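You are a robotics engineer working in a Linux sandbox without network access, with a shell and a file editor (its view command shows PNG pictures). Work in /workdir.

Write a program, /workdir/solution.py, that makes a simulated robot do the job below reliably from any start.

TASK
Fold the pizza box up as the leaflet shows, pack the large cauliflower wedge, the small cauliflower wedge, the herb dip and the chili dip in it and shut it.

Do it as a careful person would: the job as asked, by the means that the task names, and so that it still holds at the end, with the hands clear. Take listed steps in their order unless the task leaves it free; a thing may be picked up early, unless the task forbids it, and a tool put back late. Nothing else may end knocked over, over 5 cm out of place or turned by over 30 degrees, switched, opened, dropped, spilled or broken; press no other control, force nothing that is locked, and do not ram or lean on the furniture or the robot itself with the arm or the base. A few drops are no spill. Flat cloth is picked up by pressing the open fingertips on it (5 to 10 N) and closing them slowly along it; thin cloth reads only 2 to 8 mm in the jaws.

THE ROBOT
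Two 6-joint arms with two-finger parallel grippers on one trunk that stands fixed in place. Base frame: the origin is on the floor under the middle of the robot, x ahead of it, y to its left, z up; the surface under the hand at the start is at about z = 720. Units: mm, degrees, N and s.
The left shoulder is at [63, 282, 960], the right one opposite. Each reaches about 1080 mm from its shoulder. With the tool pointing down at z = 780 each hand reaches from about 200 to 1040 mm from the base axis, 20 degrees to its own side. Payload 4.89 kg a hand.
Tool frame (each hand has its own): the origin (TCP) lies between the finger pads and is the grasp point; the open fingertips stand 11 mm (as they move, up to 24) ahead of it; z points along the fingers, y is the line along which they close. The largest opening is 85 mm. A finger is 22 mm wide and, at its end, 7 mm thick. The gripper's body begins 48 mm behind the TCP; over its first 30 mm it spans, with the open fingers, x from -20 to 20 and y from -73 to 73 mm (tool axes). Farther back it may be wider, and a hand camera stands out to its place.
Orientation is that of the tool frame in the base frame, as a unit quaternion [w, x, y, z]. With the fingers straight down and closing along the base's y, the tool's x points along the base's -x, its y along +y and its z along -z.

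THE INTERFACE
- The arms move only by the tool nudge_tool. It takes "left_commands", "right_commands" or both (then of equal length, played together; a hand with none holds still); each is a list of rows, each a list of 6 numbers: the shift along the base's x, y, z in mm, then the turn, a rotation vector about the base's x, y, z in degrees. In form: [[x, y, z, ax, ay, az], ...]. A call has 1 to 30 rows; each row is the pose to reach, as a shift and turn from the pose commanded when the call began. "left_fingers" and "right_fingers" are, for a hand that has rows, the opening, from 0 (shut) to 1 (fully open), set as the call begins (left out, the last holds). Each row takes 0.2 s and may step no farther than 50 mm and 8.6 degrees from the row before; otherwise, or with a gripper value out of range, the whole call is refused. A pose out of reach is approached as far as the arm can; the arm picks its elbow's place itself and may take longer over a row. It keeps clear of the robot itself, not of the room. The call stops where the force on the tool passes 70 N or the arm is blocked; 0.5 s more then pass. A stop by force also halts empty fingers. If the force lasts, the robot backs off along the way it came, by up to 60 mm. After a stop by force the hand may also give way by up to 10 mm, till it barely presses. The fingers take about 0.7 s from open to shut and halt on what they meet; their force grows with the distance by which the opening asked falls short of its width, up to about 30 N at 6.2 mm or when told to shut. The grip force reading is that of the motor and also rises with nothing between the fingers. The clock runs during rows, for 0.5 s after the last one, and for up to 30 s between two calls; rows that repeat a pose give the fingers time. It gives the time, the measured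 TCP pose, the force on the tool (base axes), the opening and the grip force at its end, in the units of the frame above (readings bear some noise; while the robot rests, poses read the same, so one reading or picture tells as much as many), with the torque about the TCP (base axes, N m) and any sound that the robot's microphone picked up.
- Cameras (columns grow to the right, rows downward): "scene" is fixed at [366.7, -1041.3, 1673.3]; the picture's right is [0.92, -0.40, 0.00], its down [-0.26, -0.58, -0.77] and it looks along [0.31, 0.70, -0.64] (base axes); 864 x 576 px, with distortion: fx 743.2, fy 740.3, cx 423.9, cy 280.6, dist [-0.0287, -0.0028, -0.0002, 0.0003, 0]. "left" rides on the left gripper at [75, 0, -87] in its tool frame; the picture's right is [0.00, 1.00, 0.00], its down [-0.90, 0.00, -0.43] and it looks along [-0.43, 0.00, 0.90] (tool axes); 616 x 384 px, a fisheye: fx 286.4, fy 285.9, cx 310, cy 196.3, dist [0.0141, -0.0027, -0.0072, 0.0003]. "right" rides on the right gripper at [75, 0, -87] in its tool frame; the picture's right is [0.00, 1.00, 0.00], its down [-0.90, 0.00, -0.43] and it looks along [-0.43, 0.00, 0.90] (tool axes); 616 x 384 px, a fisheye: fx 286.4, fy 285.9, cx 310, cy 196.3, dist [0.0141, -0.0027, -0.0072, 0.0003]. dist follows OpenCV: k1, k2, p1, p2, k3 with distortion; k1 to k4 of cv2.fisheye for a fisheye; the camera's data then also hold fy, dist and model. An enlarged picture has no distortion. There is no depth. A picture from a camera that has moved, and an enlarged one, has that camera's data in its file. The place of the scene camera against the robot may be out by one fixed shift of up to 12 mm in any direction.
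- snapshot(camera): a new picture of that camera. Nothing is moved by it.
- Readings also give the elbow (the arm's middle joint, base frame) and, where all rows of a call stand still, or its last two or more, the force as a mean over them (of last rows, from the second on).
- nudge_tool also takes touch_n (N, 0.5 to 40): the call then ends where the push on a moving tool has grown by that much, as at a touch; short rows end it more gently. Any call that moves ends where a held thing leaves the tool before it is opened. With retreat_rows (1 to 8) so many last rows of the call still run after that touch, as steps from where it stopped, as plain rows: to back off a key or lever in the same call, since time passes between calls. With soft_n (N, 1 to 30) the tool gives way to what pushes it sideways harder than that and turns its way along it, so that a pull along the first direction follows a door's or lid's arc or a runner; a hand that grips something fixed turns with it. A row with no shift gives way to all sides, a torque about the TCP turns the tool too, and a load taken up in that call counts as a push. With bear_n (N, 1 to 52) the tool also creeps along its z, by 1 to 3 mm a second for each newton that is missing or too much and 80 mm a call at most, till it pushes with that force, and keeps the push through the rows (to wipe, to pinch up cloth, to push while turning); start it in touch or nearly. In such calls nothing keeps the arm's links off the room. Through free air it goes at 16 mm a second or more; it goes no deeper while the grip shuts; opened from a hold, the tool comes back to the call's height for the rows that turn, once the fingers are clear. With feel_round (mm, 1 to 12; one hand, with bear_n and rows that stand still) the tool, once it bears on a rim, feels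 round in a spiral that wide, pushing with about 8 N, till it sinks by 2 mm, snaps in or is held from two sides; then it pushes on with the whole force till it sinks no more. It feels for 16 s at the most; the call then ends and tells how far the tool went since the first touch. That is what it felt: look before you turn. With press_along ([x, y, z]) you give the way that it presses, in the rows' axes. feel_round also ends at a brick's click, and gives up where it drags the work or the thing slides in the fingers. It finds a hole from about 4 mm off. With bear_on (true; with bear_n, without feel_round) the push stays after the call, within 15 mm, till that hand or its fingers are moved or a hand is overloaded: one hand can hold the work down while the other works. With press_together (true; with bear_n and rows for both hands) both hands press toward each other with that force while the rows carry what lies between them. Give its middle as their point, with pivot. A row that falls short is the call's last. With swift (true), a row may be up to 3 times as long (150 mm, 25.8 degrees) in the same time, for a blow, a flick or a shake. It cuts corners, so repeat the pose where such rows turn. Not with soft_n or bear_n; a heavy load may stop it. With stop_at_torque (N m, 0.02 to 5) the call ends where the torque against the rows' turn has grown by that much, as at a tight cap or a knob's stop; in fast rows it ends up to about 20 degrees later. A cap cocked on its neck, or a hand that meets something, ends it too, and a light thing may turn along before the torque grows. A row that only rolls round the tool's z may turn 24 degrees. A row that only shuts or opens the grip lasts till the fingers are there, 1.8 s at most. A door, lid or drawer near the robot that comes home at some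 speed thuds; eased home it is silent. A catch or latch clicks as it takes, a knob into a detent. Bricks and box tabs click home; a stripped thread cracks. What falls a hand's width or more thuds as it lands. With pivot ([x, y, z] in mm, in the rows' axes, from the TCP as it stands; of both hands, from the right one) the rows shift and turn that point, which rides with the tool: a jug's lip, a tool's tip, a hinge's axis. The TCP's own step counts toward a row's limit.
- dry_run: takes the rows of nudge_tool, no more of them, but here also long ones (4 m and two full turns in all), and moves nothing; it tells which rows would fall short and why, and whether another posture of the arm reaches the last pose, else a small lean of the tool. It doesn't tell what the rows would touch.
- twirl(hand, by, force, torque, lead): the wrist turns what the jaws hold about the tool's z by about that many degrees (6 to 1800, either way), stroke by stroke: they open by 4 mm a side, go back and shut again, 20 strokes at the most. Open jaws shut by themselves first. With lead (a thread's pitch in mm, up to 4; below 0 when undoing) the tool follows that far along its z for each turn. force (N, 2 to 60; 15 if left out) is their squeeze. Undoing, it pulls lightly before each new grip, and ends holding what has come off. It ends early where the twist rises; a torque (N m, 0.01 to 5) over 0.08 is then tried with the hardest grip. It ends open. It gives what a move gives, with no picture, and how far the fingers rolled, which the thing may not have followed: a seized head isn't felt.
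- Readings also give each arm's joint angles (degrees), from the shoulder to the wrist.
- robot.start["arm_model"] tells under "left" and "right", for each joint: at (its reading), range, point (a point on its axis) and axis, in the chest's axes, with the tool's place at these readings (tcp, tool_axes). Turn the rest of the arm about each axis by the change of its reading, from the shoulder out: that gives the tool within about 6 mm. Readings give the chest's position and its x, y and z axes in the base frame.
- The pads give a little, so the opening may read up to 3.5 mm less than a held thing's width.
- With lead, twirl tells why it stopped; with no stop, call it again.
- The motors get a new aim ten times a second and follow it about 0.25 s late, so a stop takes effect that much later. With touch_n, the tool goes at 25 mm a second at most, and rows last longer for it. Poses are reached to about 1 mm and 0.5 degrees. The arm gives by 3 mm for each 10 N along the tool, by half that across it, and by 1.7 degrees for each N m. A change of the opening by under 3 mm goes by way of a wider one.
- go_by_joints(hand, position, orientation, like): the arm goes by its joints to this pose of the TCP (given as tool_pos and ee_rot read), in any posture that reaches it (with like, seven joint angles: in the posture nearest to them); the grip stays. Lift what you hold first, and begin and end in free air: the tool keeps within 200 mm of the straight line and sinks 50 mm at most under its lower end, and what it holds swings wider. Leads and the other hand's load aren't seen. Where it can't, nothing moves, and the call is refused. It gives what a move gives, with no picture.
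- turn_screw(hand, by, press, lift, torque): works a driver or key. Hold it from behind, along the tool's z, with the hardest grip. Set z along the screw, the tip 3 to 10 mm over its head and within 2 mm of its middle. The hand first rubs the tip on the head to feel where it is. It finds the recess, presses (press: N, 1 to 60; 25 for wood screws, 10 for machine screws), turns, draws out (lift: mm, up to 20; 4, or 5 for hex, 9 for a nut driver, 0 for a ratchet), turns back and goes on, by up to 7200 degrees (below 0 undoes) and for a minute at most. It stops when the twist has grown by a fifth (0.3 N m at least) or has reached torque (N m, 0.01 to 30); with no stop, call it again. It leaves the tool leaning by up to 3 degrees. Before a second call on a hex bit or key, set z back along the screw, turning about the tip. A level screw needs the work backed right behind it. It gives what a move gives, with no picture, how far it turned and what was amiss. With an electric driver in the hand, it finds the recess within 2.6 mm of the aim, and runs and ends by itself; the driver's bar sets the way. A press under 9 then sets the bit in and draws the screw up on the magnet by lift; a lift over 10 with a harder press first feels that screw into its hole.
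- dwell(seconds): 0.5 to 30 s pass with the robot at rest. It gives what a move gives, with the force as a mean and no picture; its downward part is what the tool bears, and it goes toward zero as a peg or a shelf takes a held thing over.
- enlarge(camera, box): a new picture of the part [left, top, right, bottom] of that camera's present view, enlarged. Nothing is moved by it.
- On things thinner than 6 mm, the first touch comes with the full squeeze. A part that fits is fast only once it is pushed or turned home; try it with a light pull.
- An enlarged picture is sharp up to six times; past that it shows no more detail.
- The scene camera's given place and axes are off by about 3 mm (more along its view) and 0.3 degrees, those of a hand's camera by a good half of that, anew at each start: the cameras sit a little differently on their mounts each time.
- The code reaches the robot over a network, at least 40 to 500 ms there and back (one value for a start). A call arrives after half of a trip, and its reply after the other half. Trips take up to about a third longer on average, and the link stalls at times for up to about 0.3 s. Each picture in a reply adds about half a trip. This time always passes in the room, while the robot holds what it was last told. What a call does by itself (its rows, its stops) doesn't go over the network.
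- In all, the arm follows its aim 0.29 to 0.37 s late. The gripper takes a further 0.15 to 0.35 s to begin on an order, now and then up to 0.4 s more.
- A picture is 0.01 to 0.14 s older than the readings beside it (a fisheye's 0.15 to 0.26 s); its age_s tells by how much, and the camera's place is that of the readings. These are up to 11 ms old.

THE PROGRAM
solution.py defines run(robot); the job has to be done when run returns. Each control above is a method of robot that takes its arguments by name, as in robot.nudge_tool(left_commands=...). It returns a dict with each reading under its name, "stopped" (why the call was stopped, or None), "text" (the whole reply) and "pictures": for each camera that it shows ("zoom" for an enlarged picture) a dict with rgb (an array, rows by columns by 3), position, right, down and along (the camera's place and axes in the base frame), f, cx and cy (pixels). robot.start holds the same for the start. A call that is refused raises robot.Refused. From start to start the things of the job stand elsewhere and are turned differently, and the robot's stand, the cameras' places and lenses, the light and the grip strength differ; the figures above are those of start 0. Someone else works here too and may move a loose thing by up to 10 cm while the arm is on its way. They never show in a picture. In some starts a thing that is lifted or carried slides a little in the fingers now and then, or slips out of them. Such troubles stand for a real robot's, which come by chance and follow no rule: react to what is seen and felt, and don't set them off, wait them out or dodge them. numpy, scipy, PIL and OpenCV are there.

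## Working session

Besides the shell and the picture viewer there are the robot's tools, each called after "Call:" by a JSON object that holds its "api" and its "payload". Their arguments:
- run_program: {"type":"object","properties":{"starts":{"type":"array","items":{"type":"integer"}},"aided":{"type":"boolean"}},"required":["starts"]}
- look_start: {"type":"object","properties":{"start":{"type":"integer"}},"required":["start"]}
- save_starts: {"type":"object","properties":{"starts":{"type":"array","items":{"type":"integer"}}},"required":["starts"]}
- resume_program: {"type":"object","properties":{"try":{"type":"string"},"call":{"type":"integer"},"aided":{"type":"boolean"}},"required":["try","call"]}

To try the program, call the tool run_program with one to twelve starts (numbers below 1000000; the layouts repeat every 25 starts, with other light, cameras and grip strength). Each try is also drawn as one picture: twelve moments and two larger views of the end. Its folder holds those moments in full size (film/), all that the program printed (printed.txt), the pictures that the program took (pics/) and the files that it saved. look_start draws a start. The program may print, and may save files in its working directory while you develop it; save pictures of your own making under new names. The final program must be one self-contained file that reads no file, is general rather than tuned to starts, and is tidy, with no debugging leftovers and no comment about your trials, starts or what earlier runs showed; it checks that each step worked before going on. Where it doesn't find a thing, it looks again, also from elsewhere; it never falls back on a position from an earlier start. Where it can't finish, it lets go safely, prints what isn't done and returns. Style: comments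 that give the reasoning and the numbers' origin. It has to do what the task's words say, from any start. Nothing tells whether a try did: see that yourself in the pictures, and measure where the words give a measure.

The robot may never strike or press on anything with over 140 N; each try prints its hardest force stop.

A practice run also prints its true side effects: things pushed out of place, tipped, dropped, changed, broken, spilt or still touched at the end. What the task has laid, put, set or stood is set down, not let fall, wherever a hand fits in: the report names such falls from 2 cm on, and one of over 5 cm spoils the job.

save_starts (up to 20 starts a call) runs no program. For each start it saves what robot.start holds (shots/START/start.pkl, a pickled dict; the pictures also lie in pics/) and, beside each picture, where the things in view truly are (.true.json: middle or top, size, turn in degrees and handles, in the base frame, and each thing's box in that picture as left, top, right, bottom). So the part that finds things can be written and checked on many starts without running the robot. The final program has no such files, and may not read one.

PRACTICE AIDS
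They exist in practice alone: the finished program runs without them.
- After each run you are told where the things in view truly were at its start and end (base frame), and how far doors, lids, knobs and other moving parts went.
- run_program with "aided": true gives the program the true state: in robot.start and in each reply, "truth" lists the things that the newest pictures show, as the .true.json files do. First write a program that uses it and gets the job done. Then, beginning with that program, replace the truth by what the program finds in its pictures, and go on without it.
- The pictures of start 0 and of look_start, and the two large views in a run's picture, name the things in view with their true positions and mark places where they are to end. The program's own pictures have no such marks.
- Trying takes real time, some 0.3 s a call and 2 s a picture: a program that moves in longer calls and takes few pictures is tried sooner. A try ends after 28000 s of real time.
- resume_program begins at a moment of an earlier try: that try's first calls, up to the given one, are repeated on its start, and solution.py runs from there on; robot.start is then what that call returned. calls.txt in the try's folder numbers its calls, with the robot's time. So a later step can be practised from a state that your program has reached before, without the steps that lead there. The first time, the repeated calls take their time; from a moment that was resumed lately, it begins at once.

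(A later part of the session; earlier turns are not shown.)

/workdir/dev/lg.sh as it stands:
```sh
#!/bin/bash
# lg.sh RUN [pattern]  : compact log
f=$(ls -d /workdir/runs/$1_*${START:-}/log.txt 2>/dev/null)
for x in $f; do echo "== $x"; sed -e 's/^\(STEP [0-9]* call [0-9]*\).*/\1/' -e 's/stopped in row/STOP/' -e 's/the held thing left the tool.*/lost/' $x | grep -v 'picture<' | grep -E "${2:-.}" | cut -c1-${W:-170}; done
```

Call:
{"api": "resume_program", "payload": {"try": "053_start30", "call": 121, "aided": true}}

```text
start 30: the program ran to its end; ended at 473 s after 70 calls; force stops 0; side effects: none; picture: runs/056_start30/film.png
truly, at the start (base frame, mm): pizza box middle [741.0, -101.0, 721.0], turned -176.0 degrees; large cauliflower wedge middle [821.0, 223.0, 734.0], turned -95.0 degrees; pizza box inside top [741.0, -103.0, 723.0], turned -176.0 degrees; small cauliflower wedge middle [909.0, 215.0, 734.0], turned 85.0 degrees; herb dip middle [730.0, 271.0, 734.0], turned -95.0 degrees; chili dip middle [723.0, 189.0, 734.0], turned -95.0 degrees; small sheet pan middle [816.0, 223.0, 725.0], turned -95.0 degrees; pizza box right back ear middle [621.0, -242.0, 721.0], turned to 0.0 degrees (shut 90.0, open 0.0); pizza box inner wall middle [729.0, 94.0, 721.0], turned to 0.0 degrees (shut 90.0, open 0.0); pizza box back wall middle [750.0, -235.0, 721.0], turned to -0.0 degrees (shut 90.0, open 0.0); pizza box right lid wing middle [639.0, -375.0, 721.0], turned to 0.0 degrees (shut 90.0, open 0.0); pizza box wall top middle [731.0, 64.0, 721.0], turned to -0.0 degrees (shut 90.0, open 0.0); pizza box lid middle [758.0, -364.0, 721.0], turned to 0.0 degrees (shut 90.0, open 0.0); pizza box right side middle [612.0,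 -109.0, 721.0], turned to 0.0 degrees (shut 90.0, open 0.0); pizza box front wall middle [733.0, 33.0, 721.0], turned to -0.0 degrees (shut 90.0, open 0.0); pizza box right front ear middle [604.0, 23.0, 721.0], turned to -0.0 degrees (shut 90.0, open 0.0)
truly, at the end (base frame, mm): pizza box middle [705.0, -129.0, 722.0], turned -180.0 degrees; large cauliflower wedge middle [821.0, 223.0, 734.0], turned -95.0 degrees; pizza box inside top [705.0, -130.0, 723.0], turned -180.0 degrees; small cauliflower wedge middle [909.0, 215.0, 734.0], turned 85.0 degrees; herb dip middle [730.0, 271.0, 734.0], turned -95.0 degrees; chili dip middle [723.0, 189.0, 734.0], turned -95.0 degrees; pizza box wall top middle [704.0, -25.0, 776.0], turned to 91.9 degrees (shut 90.0, open 0.0); pizza box left back ear middle [778.0, -233.0, 749.0], turned to 86.4 degrees (shut 90.0, open 0.0); pizza box front wall middle [704.0, -22.0, 749.0], turned to 89.5 degrees (shut 90.0, open 0.0); pizza box inner wall middle [704.0, -29.0, 749.0], turned to 87.4 degrees (shut 90.0, open 0.0); pizza box back wall middle [706.0, -263.0, 722.0], turned to -0.2 degrees (shut 90.0, open 0.0); pizza box right front ear middle [632.0, -26.0, 749.0], turned to 89.6 degrees (shut 90.0, open 0.0); pizza box right back ear middle [633.0, -234.0, 749.0], turned to 86.5 degrees (shut 90.0, open 0.0); pizza box left side middle [806.0, -128.0, 749.0], turned to 89.8 degrees (shut 90.0, open 0.0); pizza box lid middle [707.0, -392.0, 721.0], turned to 0.1 degrees (shut 90.0, open 0.0); pizza box left lid wing middle [826.0, -395.0, 722.0], turned to 0.1 degrees (shut 90.0, open 0.0)
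truly, parts that move: pizza box right back ear turns from 90 (shut) to 0 (open) degrees: 0 at the start, 0 to 86.7 on the way, 86.5 at the end; pizza box inner wall turns from 90 (shut) to 0 (open) degrees: 0 at the start, 0 to 108.9 on the way, 87.4 at the end; pizza box back wall turns from 90 (shut) to 0 (open) degrees: -0 at the start, -1.3 to 0.3 on the way, -0.2 at the end; pizza box right lid wing turns from 90 (shut) to 0 (open) degrees: 0 at the start, 0 to 0 on the way, 0 at the end; pizza box wall top turns from 90 (shut) to 0 (open) degrees: -0 at the start, -0 to 97.8 on the way, 91.9 at the end; pizza box lid turns from 90 (shut) to 0 (open) degrees: 0 at the start, -0.2 to 0.1 on the way, 0.1 at the end; pizza box right side turns from 90 (shut) to 0 (open) degrees: 0 at the start, 0 to 90.4 on the way, 89.4 at the end; pizza box front wall turns from 90 (shut) to 0 (open) degrees: -0 at the start, -0 to 90.5 on the way, 89.5 at the end
Could not fold and lock the front wall: injected.
ok
```

```bash
cd /workdir; cat runs/056*/printed.txt; W=135 dev/lg.sh 056 | sed -n '/let_go/,$p'
```

```text
Could not fold and lock the front wall: injected.
ok
#155 390s grip<let_go L[68.1 106.1 38.7] e[0.1 2.8 1.8] F[-0.8 -0.2 -0.3] g21.0 
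#156 392s let_go L[68.5 102.1 131. ] e[0.5 -1.2 -0.4] F[0.2 0. 0.5] g21.0 
#157 394s unload<rise<let_go R[-1.7 -46.7 29.4] e[0.5 0.4 -1.9] F[-0.2 0.2 0.4] g55.2 STOP 7 (right hand): lost
#158 395s unload<rise<let_go R[-2.6 -47.4 31.2] e[-0.4 -0.3 -0.1] F[0.1 0.6 -0.2] g55.2 
#159 398s rise<let_go L[68.5 101.1 141.6] e[0.4 -1.9 0.2] F[0.2 0.6 0.4] g21.0 R[-1.7 -48. 139.5] e[0.6 -0.8 -1.9] F[-0.6 0.6 -0.2] g55
#160 400s hold<front L[55.7 128.8 234.9] e[0.7 -1.2 -0.1] F[1.2 -0.1 0.4] g85.5 
#161 402s over<hold<front R[-0. -48.  87.8] e[-0.  0.4 -0.2] F[0.4 0.8 0. ] g55.2 
#162 408s feel<hold<front R[-0.2 -47.7 25.5] e[-0.2 0.6 17.5] F[0. -0.2 1.3] g55.2 TOUCH
#163 410s bear<hold<front R[1. -47.4 23.8] e[1.  0.9 -1.7] F[-3.7 3.7 38.9] g60.2 
#164 413s look<hold<front L[55. 129.3 235.8] e[-0. -0.7 0.8] F[-0.3 0.3 0. ] g85.5 
      TRUE box [704.0, -128.0, 721.0] 0 tilt 0 | FW=89.6 IW=101.5 LFE=89.6 LS=90.0 RFE=89.6 RS=89.2 WT=77.6
      SEEN  [ 705.6 -125.4    0.2] [133 238] side-=90 side+=93 inner=8 front=36
#166 417s front_over<front L[69.6 222.  52.8] e[1.6 -1.2 0.3] F[-0. -0.1 -0.3] g54.5 
#167 421s front_over<front L[68.1 113.1 74.4] e[0.1 -0.3 -0. ] F[0.3 0.3 0.1] g54.5 
#168 425s front_over<front L[68.4 88.6 50.2] e[0.4 -0. -0.2] F[-0.4 0.  0. ] g54.5 
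#169 426s front_over<front L[67.6 92.1 47.7] e[-0.4 -0.2 0.1] F[-0.4 0.9 -0.4] g54.5 
#170 428s grip<front_over<front L[67.6 91.8 47.5] e[-0.3 -0.4 -0.1] F[-0.3 0.4 -0.2] g42.3 
#171 429s front_over<front L[68.4 95.6 41.1] e[0.4 0.3 0.7] F[0.4 0.1 0.3] g42.3 
#172 431s grip<front_over<front L[68.5 95.2 40.8] e[0.4 -0.2 0.2] F[-0.2 0.5 0.3] g31.3 
#173 433s front_over<front L[67.6 97.9 36.8] e[-0.4 -0.8 0. ] F[-0.1 -0.9 0.5] g31.3 
#174 435s grip<front_over<front L[68.2 98.4 36.7] e[0.3 -0.1 -0.1] F[-0.4 0.1 0.3] g20.4 
#175 436s front_over<front L[67.7 102.1 35.1] e[-0.3 -0.6 -1.8] F[-0.2 0.2 0.3] g20.4 
#176 438s grip<front_over<front L[67.5 102.1 35.6] e[-0.4 -0.5 -0.8] F[-0.9 -2.3 1.2] g12.8 
#177 440s front_over<front L[67.6 100.8 35.5] e[-0.4 -2.5 -1.4] F[1.5 -7.7 0. ] g9.2 
#178 443s grip<front_over<front L[67.6 100.6 35.5] e[-0.4 -2.7 -1.4] F[0.1 1.4 0.2] g9.7 
#179 445s unload<front_lock<fl R[-2.1 -52.7 28.2] e[-1.1 -0.1 -3.4] F[1.1 -1.3 -0.9] g67.9 STOP 6 (right hand): lost
#180 447s unload<front_lock<fl R[-0.9 -52.6 32.1] e[0.1 0. 0.5] F[0.1 0.3 -0.5] g55.2 
#181 451s front_lock<fl<front R[-65.2 96.5 92.4] e[0.9 -0.9 0. ] F[-0.3 0.3 -0.3] g0.0 
#182 453s feel<front_lock<fl R[-65.6 96.9 84.9] e[0.3 -0.3 7.5] F[0.3 1.3 1.9] g0.0 TOUCH
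#183 455s bear<front_lock<fl R[-65.7 96.8 83.6] e[0.2 -0.4 -1.3] F[-4.6 -2.3 21.4] g0.0 HEARD click, click
#184 458s grip<front_lock<fl L[67.8 100.1 35.8] e[-0.1 -2.5 -0.7] F[0.2 0.7 -0.1] g29.8 
#185 460s bear<front_lock<fl R[-65.6 97.5 82.9] e[0.3 0.3 10.7] F[-4.7 -2.8 35. ] g0.0 
#186 465s wait<front_lock<fl gL29.8 gR0.0
#187 467s unload<front_lock<fl R[-65.8 97.  92.3] e[0.1 -0.2 1.4] F[-0.5 -0.1 -0.7] g0.0 
#188 470s rise<look<front L[66.5 100.5 118. ] e[-1.4 -1.5 -2. ] F[-0.4 -0.1 -0.3] g29.8 R[-65.7 97. 120.7] e[0.1 -0.1 0.7] F[0.3 -0.8 -
#189 472s look<front L[54.8 129. 235.7] e[-0.2 -1.  0.7] F[0.3 -0.5 0. ] g85.1 R[52.8 -162.1 236.5] e[-2.2 -2.1 1.5] F[-0.1 -0.7 0.1] g
      TRUE box [705.0, -129.0, 722.0] 0 tilt 0 | IW=87.4 WT=91.9
      TRUE box [705.0, -129.0, 722.0] 0 tilt 0 | 
      SEEN  [ 704.8 -127.9    0.3] [514 530] front=90
STEP 4 call 191
```

```bash
cd /workdir && ls -la dev src && wc -l src/*
```

```text
dev:
total 124
drwxr-xr-x 2 agent agent  4096 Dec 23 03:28 .
drwxr-xr-x 8 agent agent  4096 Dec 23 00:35 ..
-rw-r--r-- 1 agent agent   991 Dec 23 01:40 build.py
-rw-r--r-- 1 agent agent  1133 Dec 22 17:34 cam.py
-rw-r--r-- 1 agent agent   825 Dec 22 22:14 e1.py
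-rw-r--r-- 1 agent agent  1056 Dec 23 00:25 e2.py
-rw-r--r-- 1 agent agent   174 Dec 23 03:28 hook.py
-rw-r--r-- 1 agent agent  1200 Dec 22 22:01 lay.py
-rw-r--r-- 1 agent agent   980 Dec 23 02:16 lay2.py
-rwxr-xr-x 1 agent agent   327 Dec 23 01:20 lg.sh
-rw-r--r-- 1 agent agent  5660 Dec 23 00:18 lib.py
-rwxr-xr-x 1 agent agent    75 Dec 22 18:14 mk.sh
-rw-r--r-- 1 agent agent  1049 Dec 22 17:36 mos.py
-rw-r--r-- 1 agent agent   320 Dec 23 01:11 off.py
-rw-r--r-- 1 agent agent   596 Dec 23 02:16 reach.py
-rw-r--r-- 1 agent agent   599 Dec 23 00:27 sheet.py
-rw-r--r-- 1 agent agent   725 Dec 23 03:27 slips.py
-rw-r--r-- 1 agent agent   584 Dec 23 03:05 spots.py
-rw-r--r-- 1 agent agent  5583 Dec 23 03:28 spy.py
-rw-r--r-- 1 agent agent 10991 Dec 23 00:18 steps.py
-rw-r--r-- 1 agent agent   616 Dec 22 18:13 tab.py
-rw-r--r-- 1 agent agent  1426 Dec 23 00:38 tc.py
-rw-r--r-- 1 agent agent  2183 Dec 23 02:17 tcol.py
-rw-r--r-- 1 agent agent   846 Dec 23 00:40 ti.py
-rw-r--r-- 1 agent agent  1491 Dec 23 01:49 ts.py
-rw-r--r-- 1 agent agent  2048 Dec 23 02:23 ts2.py
-rw-r--r-- 1 agent agent  1290 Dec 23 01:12 tv.py

src:
total 88
drwxr-xr-x 2 agent agent  4096 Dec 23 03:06 .
drwxr-xr-x 8 agent agent  4096 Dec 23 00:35 ..
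-rw-r--r-- 1 agent agent  1338 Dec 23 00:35 10_base.py
-rw-r--r-- 1 agent agent 16461 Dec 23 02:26 20_vision.py
-rw-r--r-- 1 agent agent  7221 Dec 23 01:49 30_arms.py
-rw-r--r-- 1 agent agent 26802 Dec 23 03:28 40_job.py
-rw-r--r-- 1 agent agent 17672 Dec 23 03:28 50_pack.py
   52 src/10_base.py
  323 src/20_vision.py
  158 src/30_arms.py
  525 src/40_job.py
  345 src/50_pack.py
 1403 total
```

```bash
cd /workdir && cat src/10_base.py src/20_vision.py
```

```text
"""Fold a pizza box from its flat blank, pack two wedges and two dips in it and shut it.

The box frame, in which the folds are planned, lies on the table under the middle of the base
panel: u runs across the blank, away from the robot, v along it toward the front wall (the robot's
left) and z up.  Lengths are in mm, angles in degrees, forces in N.
"""
import cv2
import numpy as np
from scipy.optimize import least_squares
from scipy.spatial.transform import Rotation

TABLE = 720.0   # height of the table top, from the robot's description
CARD = 3.0      # thickness of the card; its creases turn about its middle
LEFT, RIGHT = 'left', 'right'


class Trouble(Exception):
    """A step did not work, and trying it again did not help."""


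def vec(*x):
    return np.array(x, float)


def sin(a):
    return np.sin(np.radians(a))


def cos(a):
    return np.cos(np.radians(a))


def polar(r, a):
    return r * vec(cos(a), sin(a))


def heading(d):
    return float(np.degrees(np.arctan2(d[1], d[0])))


def rot(x, y, z):
    """Rotation matrix of a rotation vector in degrees."""
    return Rotation.from_rotvec(np.radians([x, y, z])).as_matrix()


def turn_between(a, b):
    """Rotation vector, in degrees, that takes orientation a to b."""
    return np.degrees(Rotation.from_matrix(b @ a.T).as_rotvec())


norm = np.linalg.norm


# ------------------------------------------------------------------------- the blank's shape

def mirrored(half):
    return half + [(-u, v) for u, v in half[::-1]]


# name: (parent, a point of the crease, direction from the crease into the panel, outline), all
# on the flat blank.  The sizes were measured on enlarged hand-camera pictures of it.
PANELS = {
    'base': (None, (0, 0), (1, 0), mirrored([(101.5, -106.5), (101.5, 106.5)])),
    'front': ('base', (0, 106.5), (0, 1), mirrored([(103, 106.5), (103, 161.5)])),
    'top': ('front', (0, 161.5), (0, 1), mirrored([(99.3, 161.5), (99.3, 168)])),
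    'inner': ('top', (0, 168), (0, 1), mirrored(
        [(99, 168), (96.4, 221.5), (74, 221.5), (72, 224.5), (41, 224.5), (39, 221.5)])),
    'back': ('base', (0, -106.5), (0, -1), mirrored([(102, -106.5), (102, -161.5)])),
    'lid': ('back', (0, -161.5), (0, -1), mirrored([(98.3, -161.5), (98.3, -364.5)])),
    'flap': ('lid', (0, -364.5), (0, -1), mirrored([(92.5, -364.5), (81.3, -410)])),
}
for s in (-1, 1):
    PANELS['side', s] = ('base', (s * 101.5, 0), (s, 0), [(s * u, v) for u, v in (
        (101.5, -104.3), (156.3, -104.3), (156.3, 104.3), (101.5, 104.3))])
    PANELS['wing', s] = ('lid', (s * 97.5, 0), (s, 0), [(s * u, v) for u, v in (
        (97.5, -167), (106.5, -168.6), (115, -174), (126, -185.6), (135, -200), (144.2, -219),
        (144.2, -338.3), (97.5, -357))])
    for e in (-1, 1):
        PANELS['ear', s, e] = (('side', s), (0, e * 103.3), (0, e), [(s * u, e * v) for u, v in (
            (104.5, 103.3), (154.4, 103.3), (154.4, 143.5), (144.2, 163), (104.5, 163))])


def rim(outline, spacing=6.0):
    """Points all round an outline, with the direction of the edge at each."""
    corners = np.array(outline, float)
    points, ways = [], []
    for a, b in zip(corners, np.roll(corners, -1, 0)):
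        n = int(np.ceil(norm(b - a) / spacing))
        points += [a + (b - a) * k / n for k in range(n)]
        ways += [(b - a) / norm(b - a)] * n
    return np.c_[points, np.zeros(len(points))], np.c_[ways, np.zeros(len(ways))]


RIMS = {name: rim(panel[3]) for name, panel in PANELS.items()}


def placed(place, folds):
    """Each panel's turn and shift from the flat blank to the base frame.

    place is the box's (x, y, yaw); folds gives the angle of each crease that is not flat."""
    frames = {}
    for name, (parent, crease, (du, dv), _) in PANELS.items():
        if parent is None:
            frames[name] = rot(0, 0, place[2]), vec(place[0], place[1], TABLE + CARD / 2)
            continue
        turn, shift = frames[parent]
        if folds.get(name):
            own, at = rot(dv * folds[name], -du * folds[name], 0), vec(*crease, 0)
            turn, shift = turn @ own, shift + turn @ (at - own @ at)
        frames[name] = turn, shift
    return frames


# ------------------------------------------------------------------------- the things to pack

class Item:
    """A thing to pack.  Its place is (x, y, heading): its middle, and where its head points.

    colour maps log(red / green) and log(green / blue) to 0..1; slot is its (u, v) in the box."""

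    def __init__(self, name, length, width, colour, slot):
        self.name, self.width, self.colour, self.slot = name, width, colour, vec(*slot)
        self.round = length == width
        if self.round:
            self.shape = np.array([polar(width / 2, a) for a in range(0, 360, 15)])
            # The pads take a dip by its lid, with their tips above the pan's 6 mm rim.
            self.waist, self.tips, self.least = 0.0, 9.0, 0.25
        else:
            # A thin stem widens to the head; the pads take it where it is widest.
            half = [(-0.5, 0.15), (0.13, 0.49), (0.4, 0.41), (0.5, 0.08)]
            self.shape = np.array(half + [(a, -b) for a, b in half[::-1]]) * (length, width)
            self.waist, self.tips, self.least = 0.15 * length, 4.0, 0.4

    def outline(self, place):
        return self.shape @ rot(0, 0, place[2])[:2, :2].T + place[:2]


def roasted(red, yellow):
    """Cauliflower is yellower than card of the same redness; the lids are far off in redness."""
    return np.clip((yellow - 1.3 * red - 0.03) / 0.045, 0, 1) * (red > -0.05) * (red < 0.45)


# Glare washes a dip's lid out to a fifth of its colour, so these two go by its hue.

def green(red, yellow):
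    return np.clip((np.minimum(-red, yellow) - 0.02) / 0.08, 0, 1)


def chili(red, yellow):
    return np.clip((red - 2 * abs(yellow) - 0.03) / 0.1, 0, 1)


# The slots leave 10 mm or more to the walls, where the lid's wings and flap come down, and room
# for the fingers between the things and for the knuckles between the side walls.
ITEMS = [Item('large cauliflower wedge', 107, 54, roasted, (-35, 27)),
         Item('small cauliflower wedge', 84, 42, roasted, (38, 27)),
         Item('herb dip', 52, 52, green, (-36, -59)),
         Item('chili dip', 52, 52, chili, (36, -55))]


# ------------------------------------------------------------------------- pictures

class View:
    """One picture with its camera's data."""

    def __init__(self, name, picture):
        self.name, self.data = name, picture
        self.axes = np.array([picture['right'], picture['down'], picture['along']], float)
        self.position = np.array(picture['position'], float)
        self.rgb = cv2.GaussianBlur(np.asarray(picture['rgb'], np.float32), (0, 0), 0.7)
        # The ratio of red to blue tells brown card from the grey table in light and in shadow,
        # and a colour cast only adds a constant to its logarithm.  The 8 calms dark pixels.
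        self.logs = np.log(self.rgb + 8)
        self.warmth = np.ascontiguousarray(self.logs[..., 0] - self.logs[..., 2])
        # The black fingers and the corners outside the lens's circle tell nothing.
        bright = self.rgb.max(-1)
        self.lit = (bright > 0.3 * np.percentile(bright, 65)).astype(np.float32)

    def project(self, points, fix):
        """Pixels of points in the base frame.  fix: the camera's shift and turn on its mount."""
        q = ((points - self.position) @ self.axes.T - fix[:3]) @ rot(*fix[3:])
        x, y, z = np.moveaxis(q, -1, 0)
        k = self.data.get('dist')
        if self.data.get('model') == 'fisheye':
            r = np.hypot(x, y) + 1e-9
            t = np.minimum(np.arctan2(r, z), 1.4)
            scale = t * np.polyval([k[3], k[2], k[1], k[0], 1], t * t) / r
        else:
            scale = 1 / np.maximum(z, 1)
            if k is not None:
                scale = scale * (1 + k[0] * np.minimum((x * x + y * y) * scale ** 2, 2))
        f = self.data['f']
        return np.stack([self.data['cx'] + f * x * scale,
                         self.data['cy'] + self.data.get('fy', f) * y * scale], -1)


def sample(image, pixels):
    """An image's values at a 2-D array of pixels; 0 outside it."""
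    p = pixels.astype(np.float32)
    return cv2.remap(image, p[..., 0], p[..., 1], cv2.INTER_LINEAR)


def grid(low, high, cell, z):
    """Points of a level grid; rows run along x and columns along y."""
    x, y = np.meshgrid(np.arange(low[0], high[0], cell), np.arange(low[1], high[1], cell),
                       indexing='ij')
    return np.stack([x, y, np.full(x.shape, z)], -1)


class Eyes:
    """Finds the box by laying the outline of its model on the edges in the pictures."""

    STEP = 0.12    # least fall in warmth across the card's edge; card is 0.35 to 0.6 warmer

    def __init__(self):
        self.fix = {name: np.zeros(6) for name in (LEFT, RIGHT, 'scene')}

    def project(self, view, points):
        return view.project(points, self.fix[view.name])

    def silhouette(self, view, frames):
        mask = np.zeros(view.warmth.shape, np.uint8)
        for name, (turn, shift) in frames.items():
            pixels = self.project(view, RIMS[name][0] @ turn.T + shift)
            cv2.fillPoly(mask, [np.round(pixels * 16).astype(np.int32)], 1, shift=4)
        return mask.astype(np.float32)

    def outline(self, view, frames):
        """Per panel, its rim points that lie on the silhouette: points, pixels, ways out."""
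        mask, found = self.silhouette(view, frames), {}
        for name, (turn, shift) in frames.items():
            way = RIMS[name][1]
            flat = RIMS[name][0] + way
            points = flat @ turn.T + shift
            pixels = self.project(view, points)
            along = self.project(view, points + way @ turn.T) - pixels
            out = along[:, ::-1] * (1, -1) / (norm(along, axis=1)[:, None] + 1e-9)
            cover = sample(mask, pixels[:, None] + out[:, None] * vec(-6, -3, 3, 6)[:, None])
            lean = cover @ vec(1, 1, -1, -1)
            out *= np.sign(lean)[:, None]
            # Of the card's two faces, the one that shows farther out makes the silhouette.
            face = np.sign(((self.project(view, points + turn[:, 2]) - pixels) * out).sum(1))
            flat[:, 2] = face * CARD / 2
            keep = abs(lean) > 1.9
            if keep.any():
                found[name] = flat[keep], self.project(view, flat[keep] @ turn.T + shift), out[keep]
        return found

    def edges(self, view, pixels, out, reach):
        """How far out, within reach, the card's edge lies from each pixel; whether an edge is
        there; whether the spot is in plain view at all."""
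        t = np.arange(-reach - 1.5, reach + 1.6, 0.5)
        line = pixels[:, None] + out[:, None] * t[:, None]
        warm, lit = sample(view.warmth, line), sample(view.lit, line) > 0.5
        fall = (warm[:, :-6] - warm[:, 6:]) * lit[:, :-6] * lit[:, 6:]
        t = t[3:-3]
        best = np.argmax(np.minimum(fall, 0.3 + 0.1 * fall) * (1 - 0.3 * (t / reach) ** 2), 1)
        steep = np.maximum(warm[:, 2:-4] - warm[:, 4:-2], 0) ** 2 * (abs(t - t[best, None]) <= 2)
        offset = steep @ t / (steep.sum(1) + 1e-9)
        middle = len(t) // 2
        return offset, fall.max(1) > self.STEP, lit[:, middle] & lit[:, middle + 6]

    def fit(self, views, place, folds, free=(), cameras=(), reaches=(14, 9, 5, 3)):
        """Refine the box's place, the angles of the free creases and the named cameras' mounts.

        Returns the place, the folds and how many outline points are (on an edge, in view)."""
        def unpack(x):
            for i, name in enumerate(cameras):
                self.fix[name] = x[3 + len(free) + 6 * i:][:6].copy()
            return placed(x[:3], {**folds, **dict(zip(free, x[3:]))})

        def misses(x):
            frames = unpack(x)
            rows = [(x - start) / spread]
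            for view, flats, targets, outs in matches:
                points = np.vstack([p @ frames[n][0].T + frames[n][1] for n, p in flats])
                rows.append(((self.project(view, points) - targets) * outs).sum(1))
            return np.concatenate(rows)

        start = np.r_[place, [folds[n] for n in free], np.zeros(6 * len(cameras))]
        # The mounts are off by about 2 mm and 0.2 degrees (robot's description).  Neighbouring
        # edge points share their errors, so these count about three times as much as one point.
        spread = np.r_[[300] * 3, [10] * len(free), ([0.7] * 3 + [0.07] * 3) * len(cameras)]
        x = start.copy()
        for reach in reaches:
            frames, matches, tally = unpack(x), [], np.zeros(2, int)
            for view in views:
                flats, targets, outs = [], [], []
                for name, (flat, pixels, out) in self.outline(view, frames).items():
                    offset, edge, plain = self.edges(view, pixels, out, reach)
                    tally += (edge & plain & (abs(offset) < 2)).sum(), plain.sum()
                    flats.append((name, flat[edge]))
                    targets.append((pixels + out * offset[:, None])[edge])
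                    outs.append(out[edge])
                if flats:
                    matches.append((view, flats, np.vstack(targets), np.vstack(outs)))

            def loss(z, n=len(x), soft=(reach / 4) ** 2):
                """Cauchy loss on the edges, against false ones; plain squares on the priors."""
                rho = np.array([soft * np.log1p(z / soft), 1 / (1 + z / soft), 0 * z])
                rho[:2, :n] = z[:n], np.ones(n)
                return rho

            x = least_squares(misses, x, loss=loss, max_nfev=12, xtol=1e-5).x
        unpack(x)
        return x[:3], {**folds, **dict(zip(free, x[3:]))}, tally

    def search(self, views, folds, near):
        """The box's rough place anywhere on the table, by sliding its shape over the warmth."""
        cell, low = 5.0, vec(100, -1100)
        ground = grid(low, (1500, 900), cell, TABLE + CARD)
        total, count = np.zeros(ground.shape[:2], np.float32), 0.01
        for view in views:
            pixels = self.project(view, ground)
            warm, lit = sample(view.warmth, pixels), sample(view.lit, pixels) > 0.5
            total += np.clip(warm - np.percentile(warm[lit], 25), 0, 0.4) * lit
            count = count + lit
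        warmth, eye, best = (total / count).astype(np.float32), views[0].position, (0, near)
        for yaw in range(-48, 49, 3):
            shape = np.zeros((140, 200), np.uint8)
            for name, (turn, shift) in placed((*near[:2], yaw), folds).items():
                p = RIMS[name][0] @ turn.T + shift - eye
                p = eye + p * (TABLE + CARD - eye[2]) / p[:, 2:]
                corners = (p[:, 1::-1] - near[1::-1]) / cell + (100, 70)
                cv2.fillPoly(shape, [np.round(corners).astype(np.int32)], 1)
            ring = cv2.dilate(shape, np.ones((11, 11), np.uint8)) - shape
            pattern = (shape / shape.sum() - ring / ring.sum()).astype(np.float32)
            _, score, _, at = cv2.minMaxLoc(cv2.matchTemplate(warmth, pattern, cv2.TM_CCORR))
            if score > best[0]:
                best = score, vec(*(low + cell * vec(at[1] + 70, at[0] + 100)), yaw)
        return best[1]

    def angle(self, views, place, folds, name, angles):
        """Which of these angles of one crease makes the outline lie best on the edges."""
        def score(a):
            frames, points = placed(place, {**folds, name: a}), 0
            for view in views:
                for _, pixels, out in self.outline(view, frames).values():
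                    offset, edge, plain = self.edges(view, pixels, out, 3)
                    points += np.where(edge, np.exp(-(offset / 2.5) ** 2), -0.5)[plain].sum()
            return points

        return max(angles, key=score)

    def spot(self, view, item, low, high, z, others=()):
        """Where the item lies between two corners of a level plane: (x, y, heading) and how well
        it matches there, or None and 0.  others: outlines of known things, which are left out."""
        cell = max(1.0, norm(high - low) / 400)
        half = int(68 / cell)
        pixels = self.project(view, grid(low, high, cell, z))
        # Most of a picture is grey table, so its median serves as the white balance.
        seen = view.logs[view.lit > 0]
        logs = sample(view.logs, pixels) - np.median(seen - seen[:, 1:2], 0) - np.median(seen[:, 1])
        colour = item.colour(logs[..., 0] - logs[..., 1], logs[..., 1] - logs[..., 2])
        # Card in deep shadow turns yellow too, so what is half as bright as the table is left out.
        colour = (colour * np.clip((logs.max(-1) + 0.7) / 0.3, 0, 1)).astype(np.float32)
        for outline in others:
            cv2.fillPoly(colour, [np.round((outline - low)[:, ::-1] / cell).astype(np.int32)], 0)
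        colour = np.pad(colour, half)

        def match(a):
            """Much colour within the outline and little in a band round it make a good score."""
            shape = np.zeros((2 * half + 1,) * 2, np.uint8)
            corners = item.outline((0, 0, a))[:, ::-1] / cell + half
            cv2.fillPoly(shape, [np.round(corners * 16).astype(np.int32)], 1, shift=4)
            ring = (cv2.distanceTransform(1 - shape, cv2.DIST_L2, 3) < 9 / cell) - 1.0 * shape
            pattern = (shape / shape.sum() - ring / ring.sum()).astype(np.float32)
            _, score, _, at = cv2.minMaxLoc(cv2.matchTemplate(colour, pattern, cv2.TM_CCORR))
            return score, at[::-1], a

        score, at, a = max(map(match, [0] if item.round else range(0, 360, 10)))
        if not item.round:
            score, at, a = max(map(match, np.arange(a - 6, a + 7, 1.5)))
        return (vec(*(low + cell * vec(*at)), a), score) if score > item.least else (None, 0)
```

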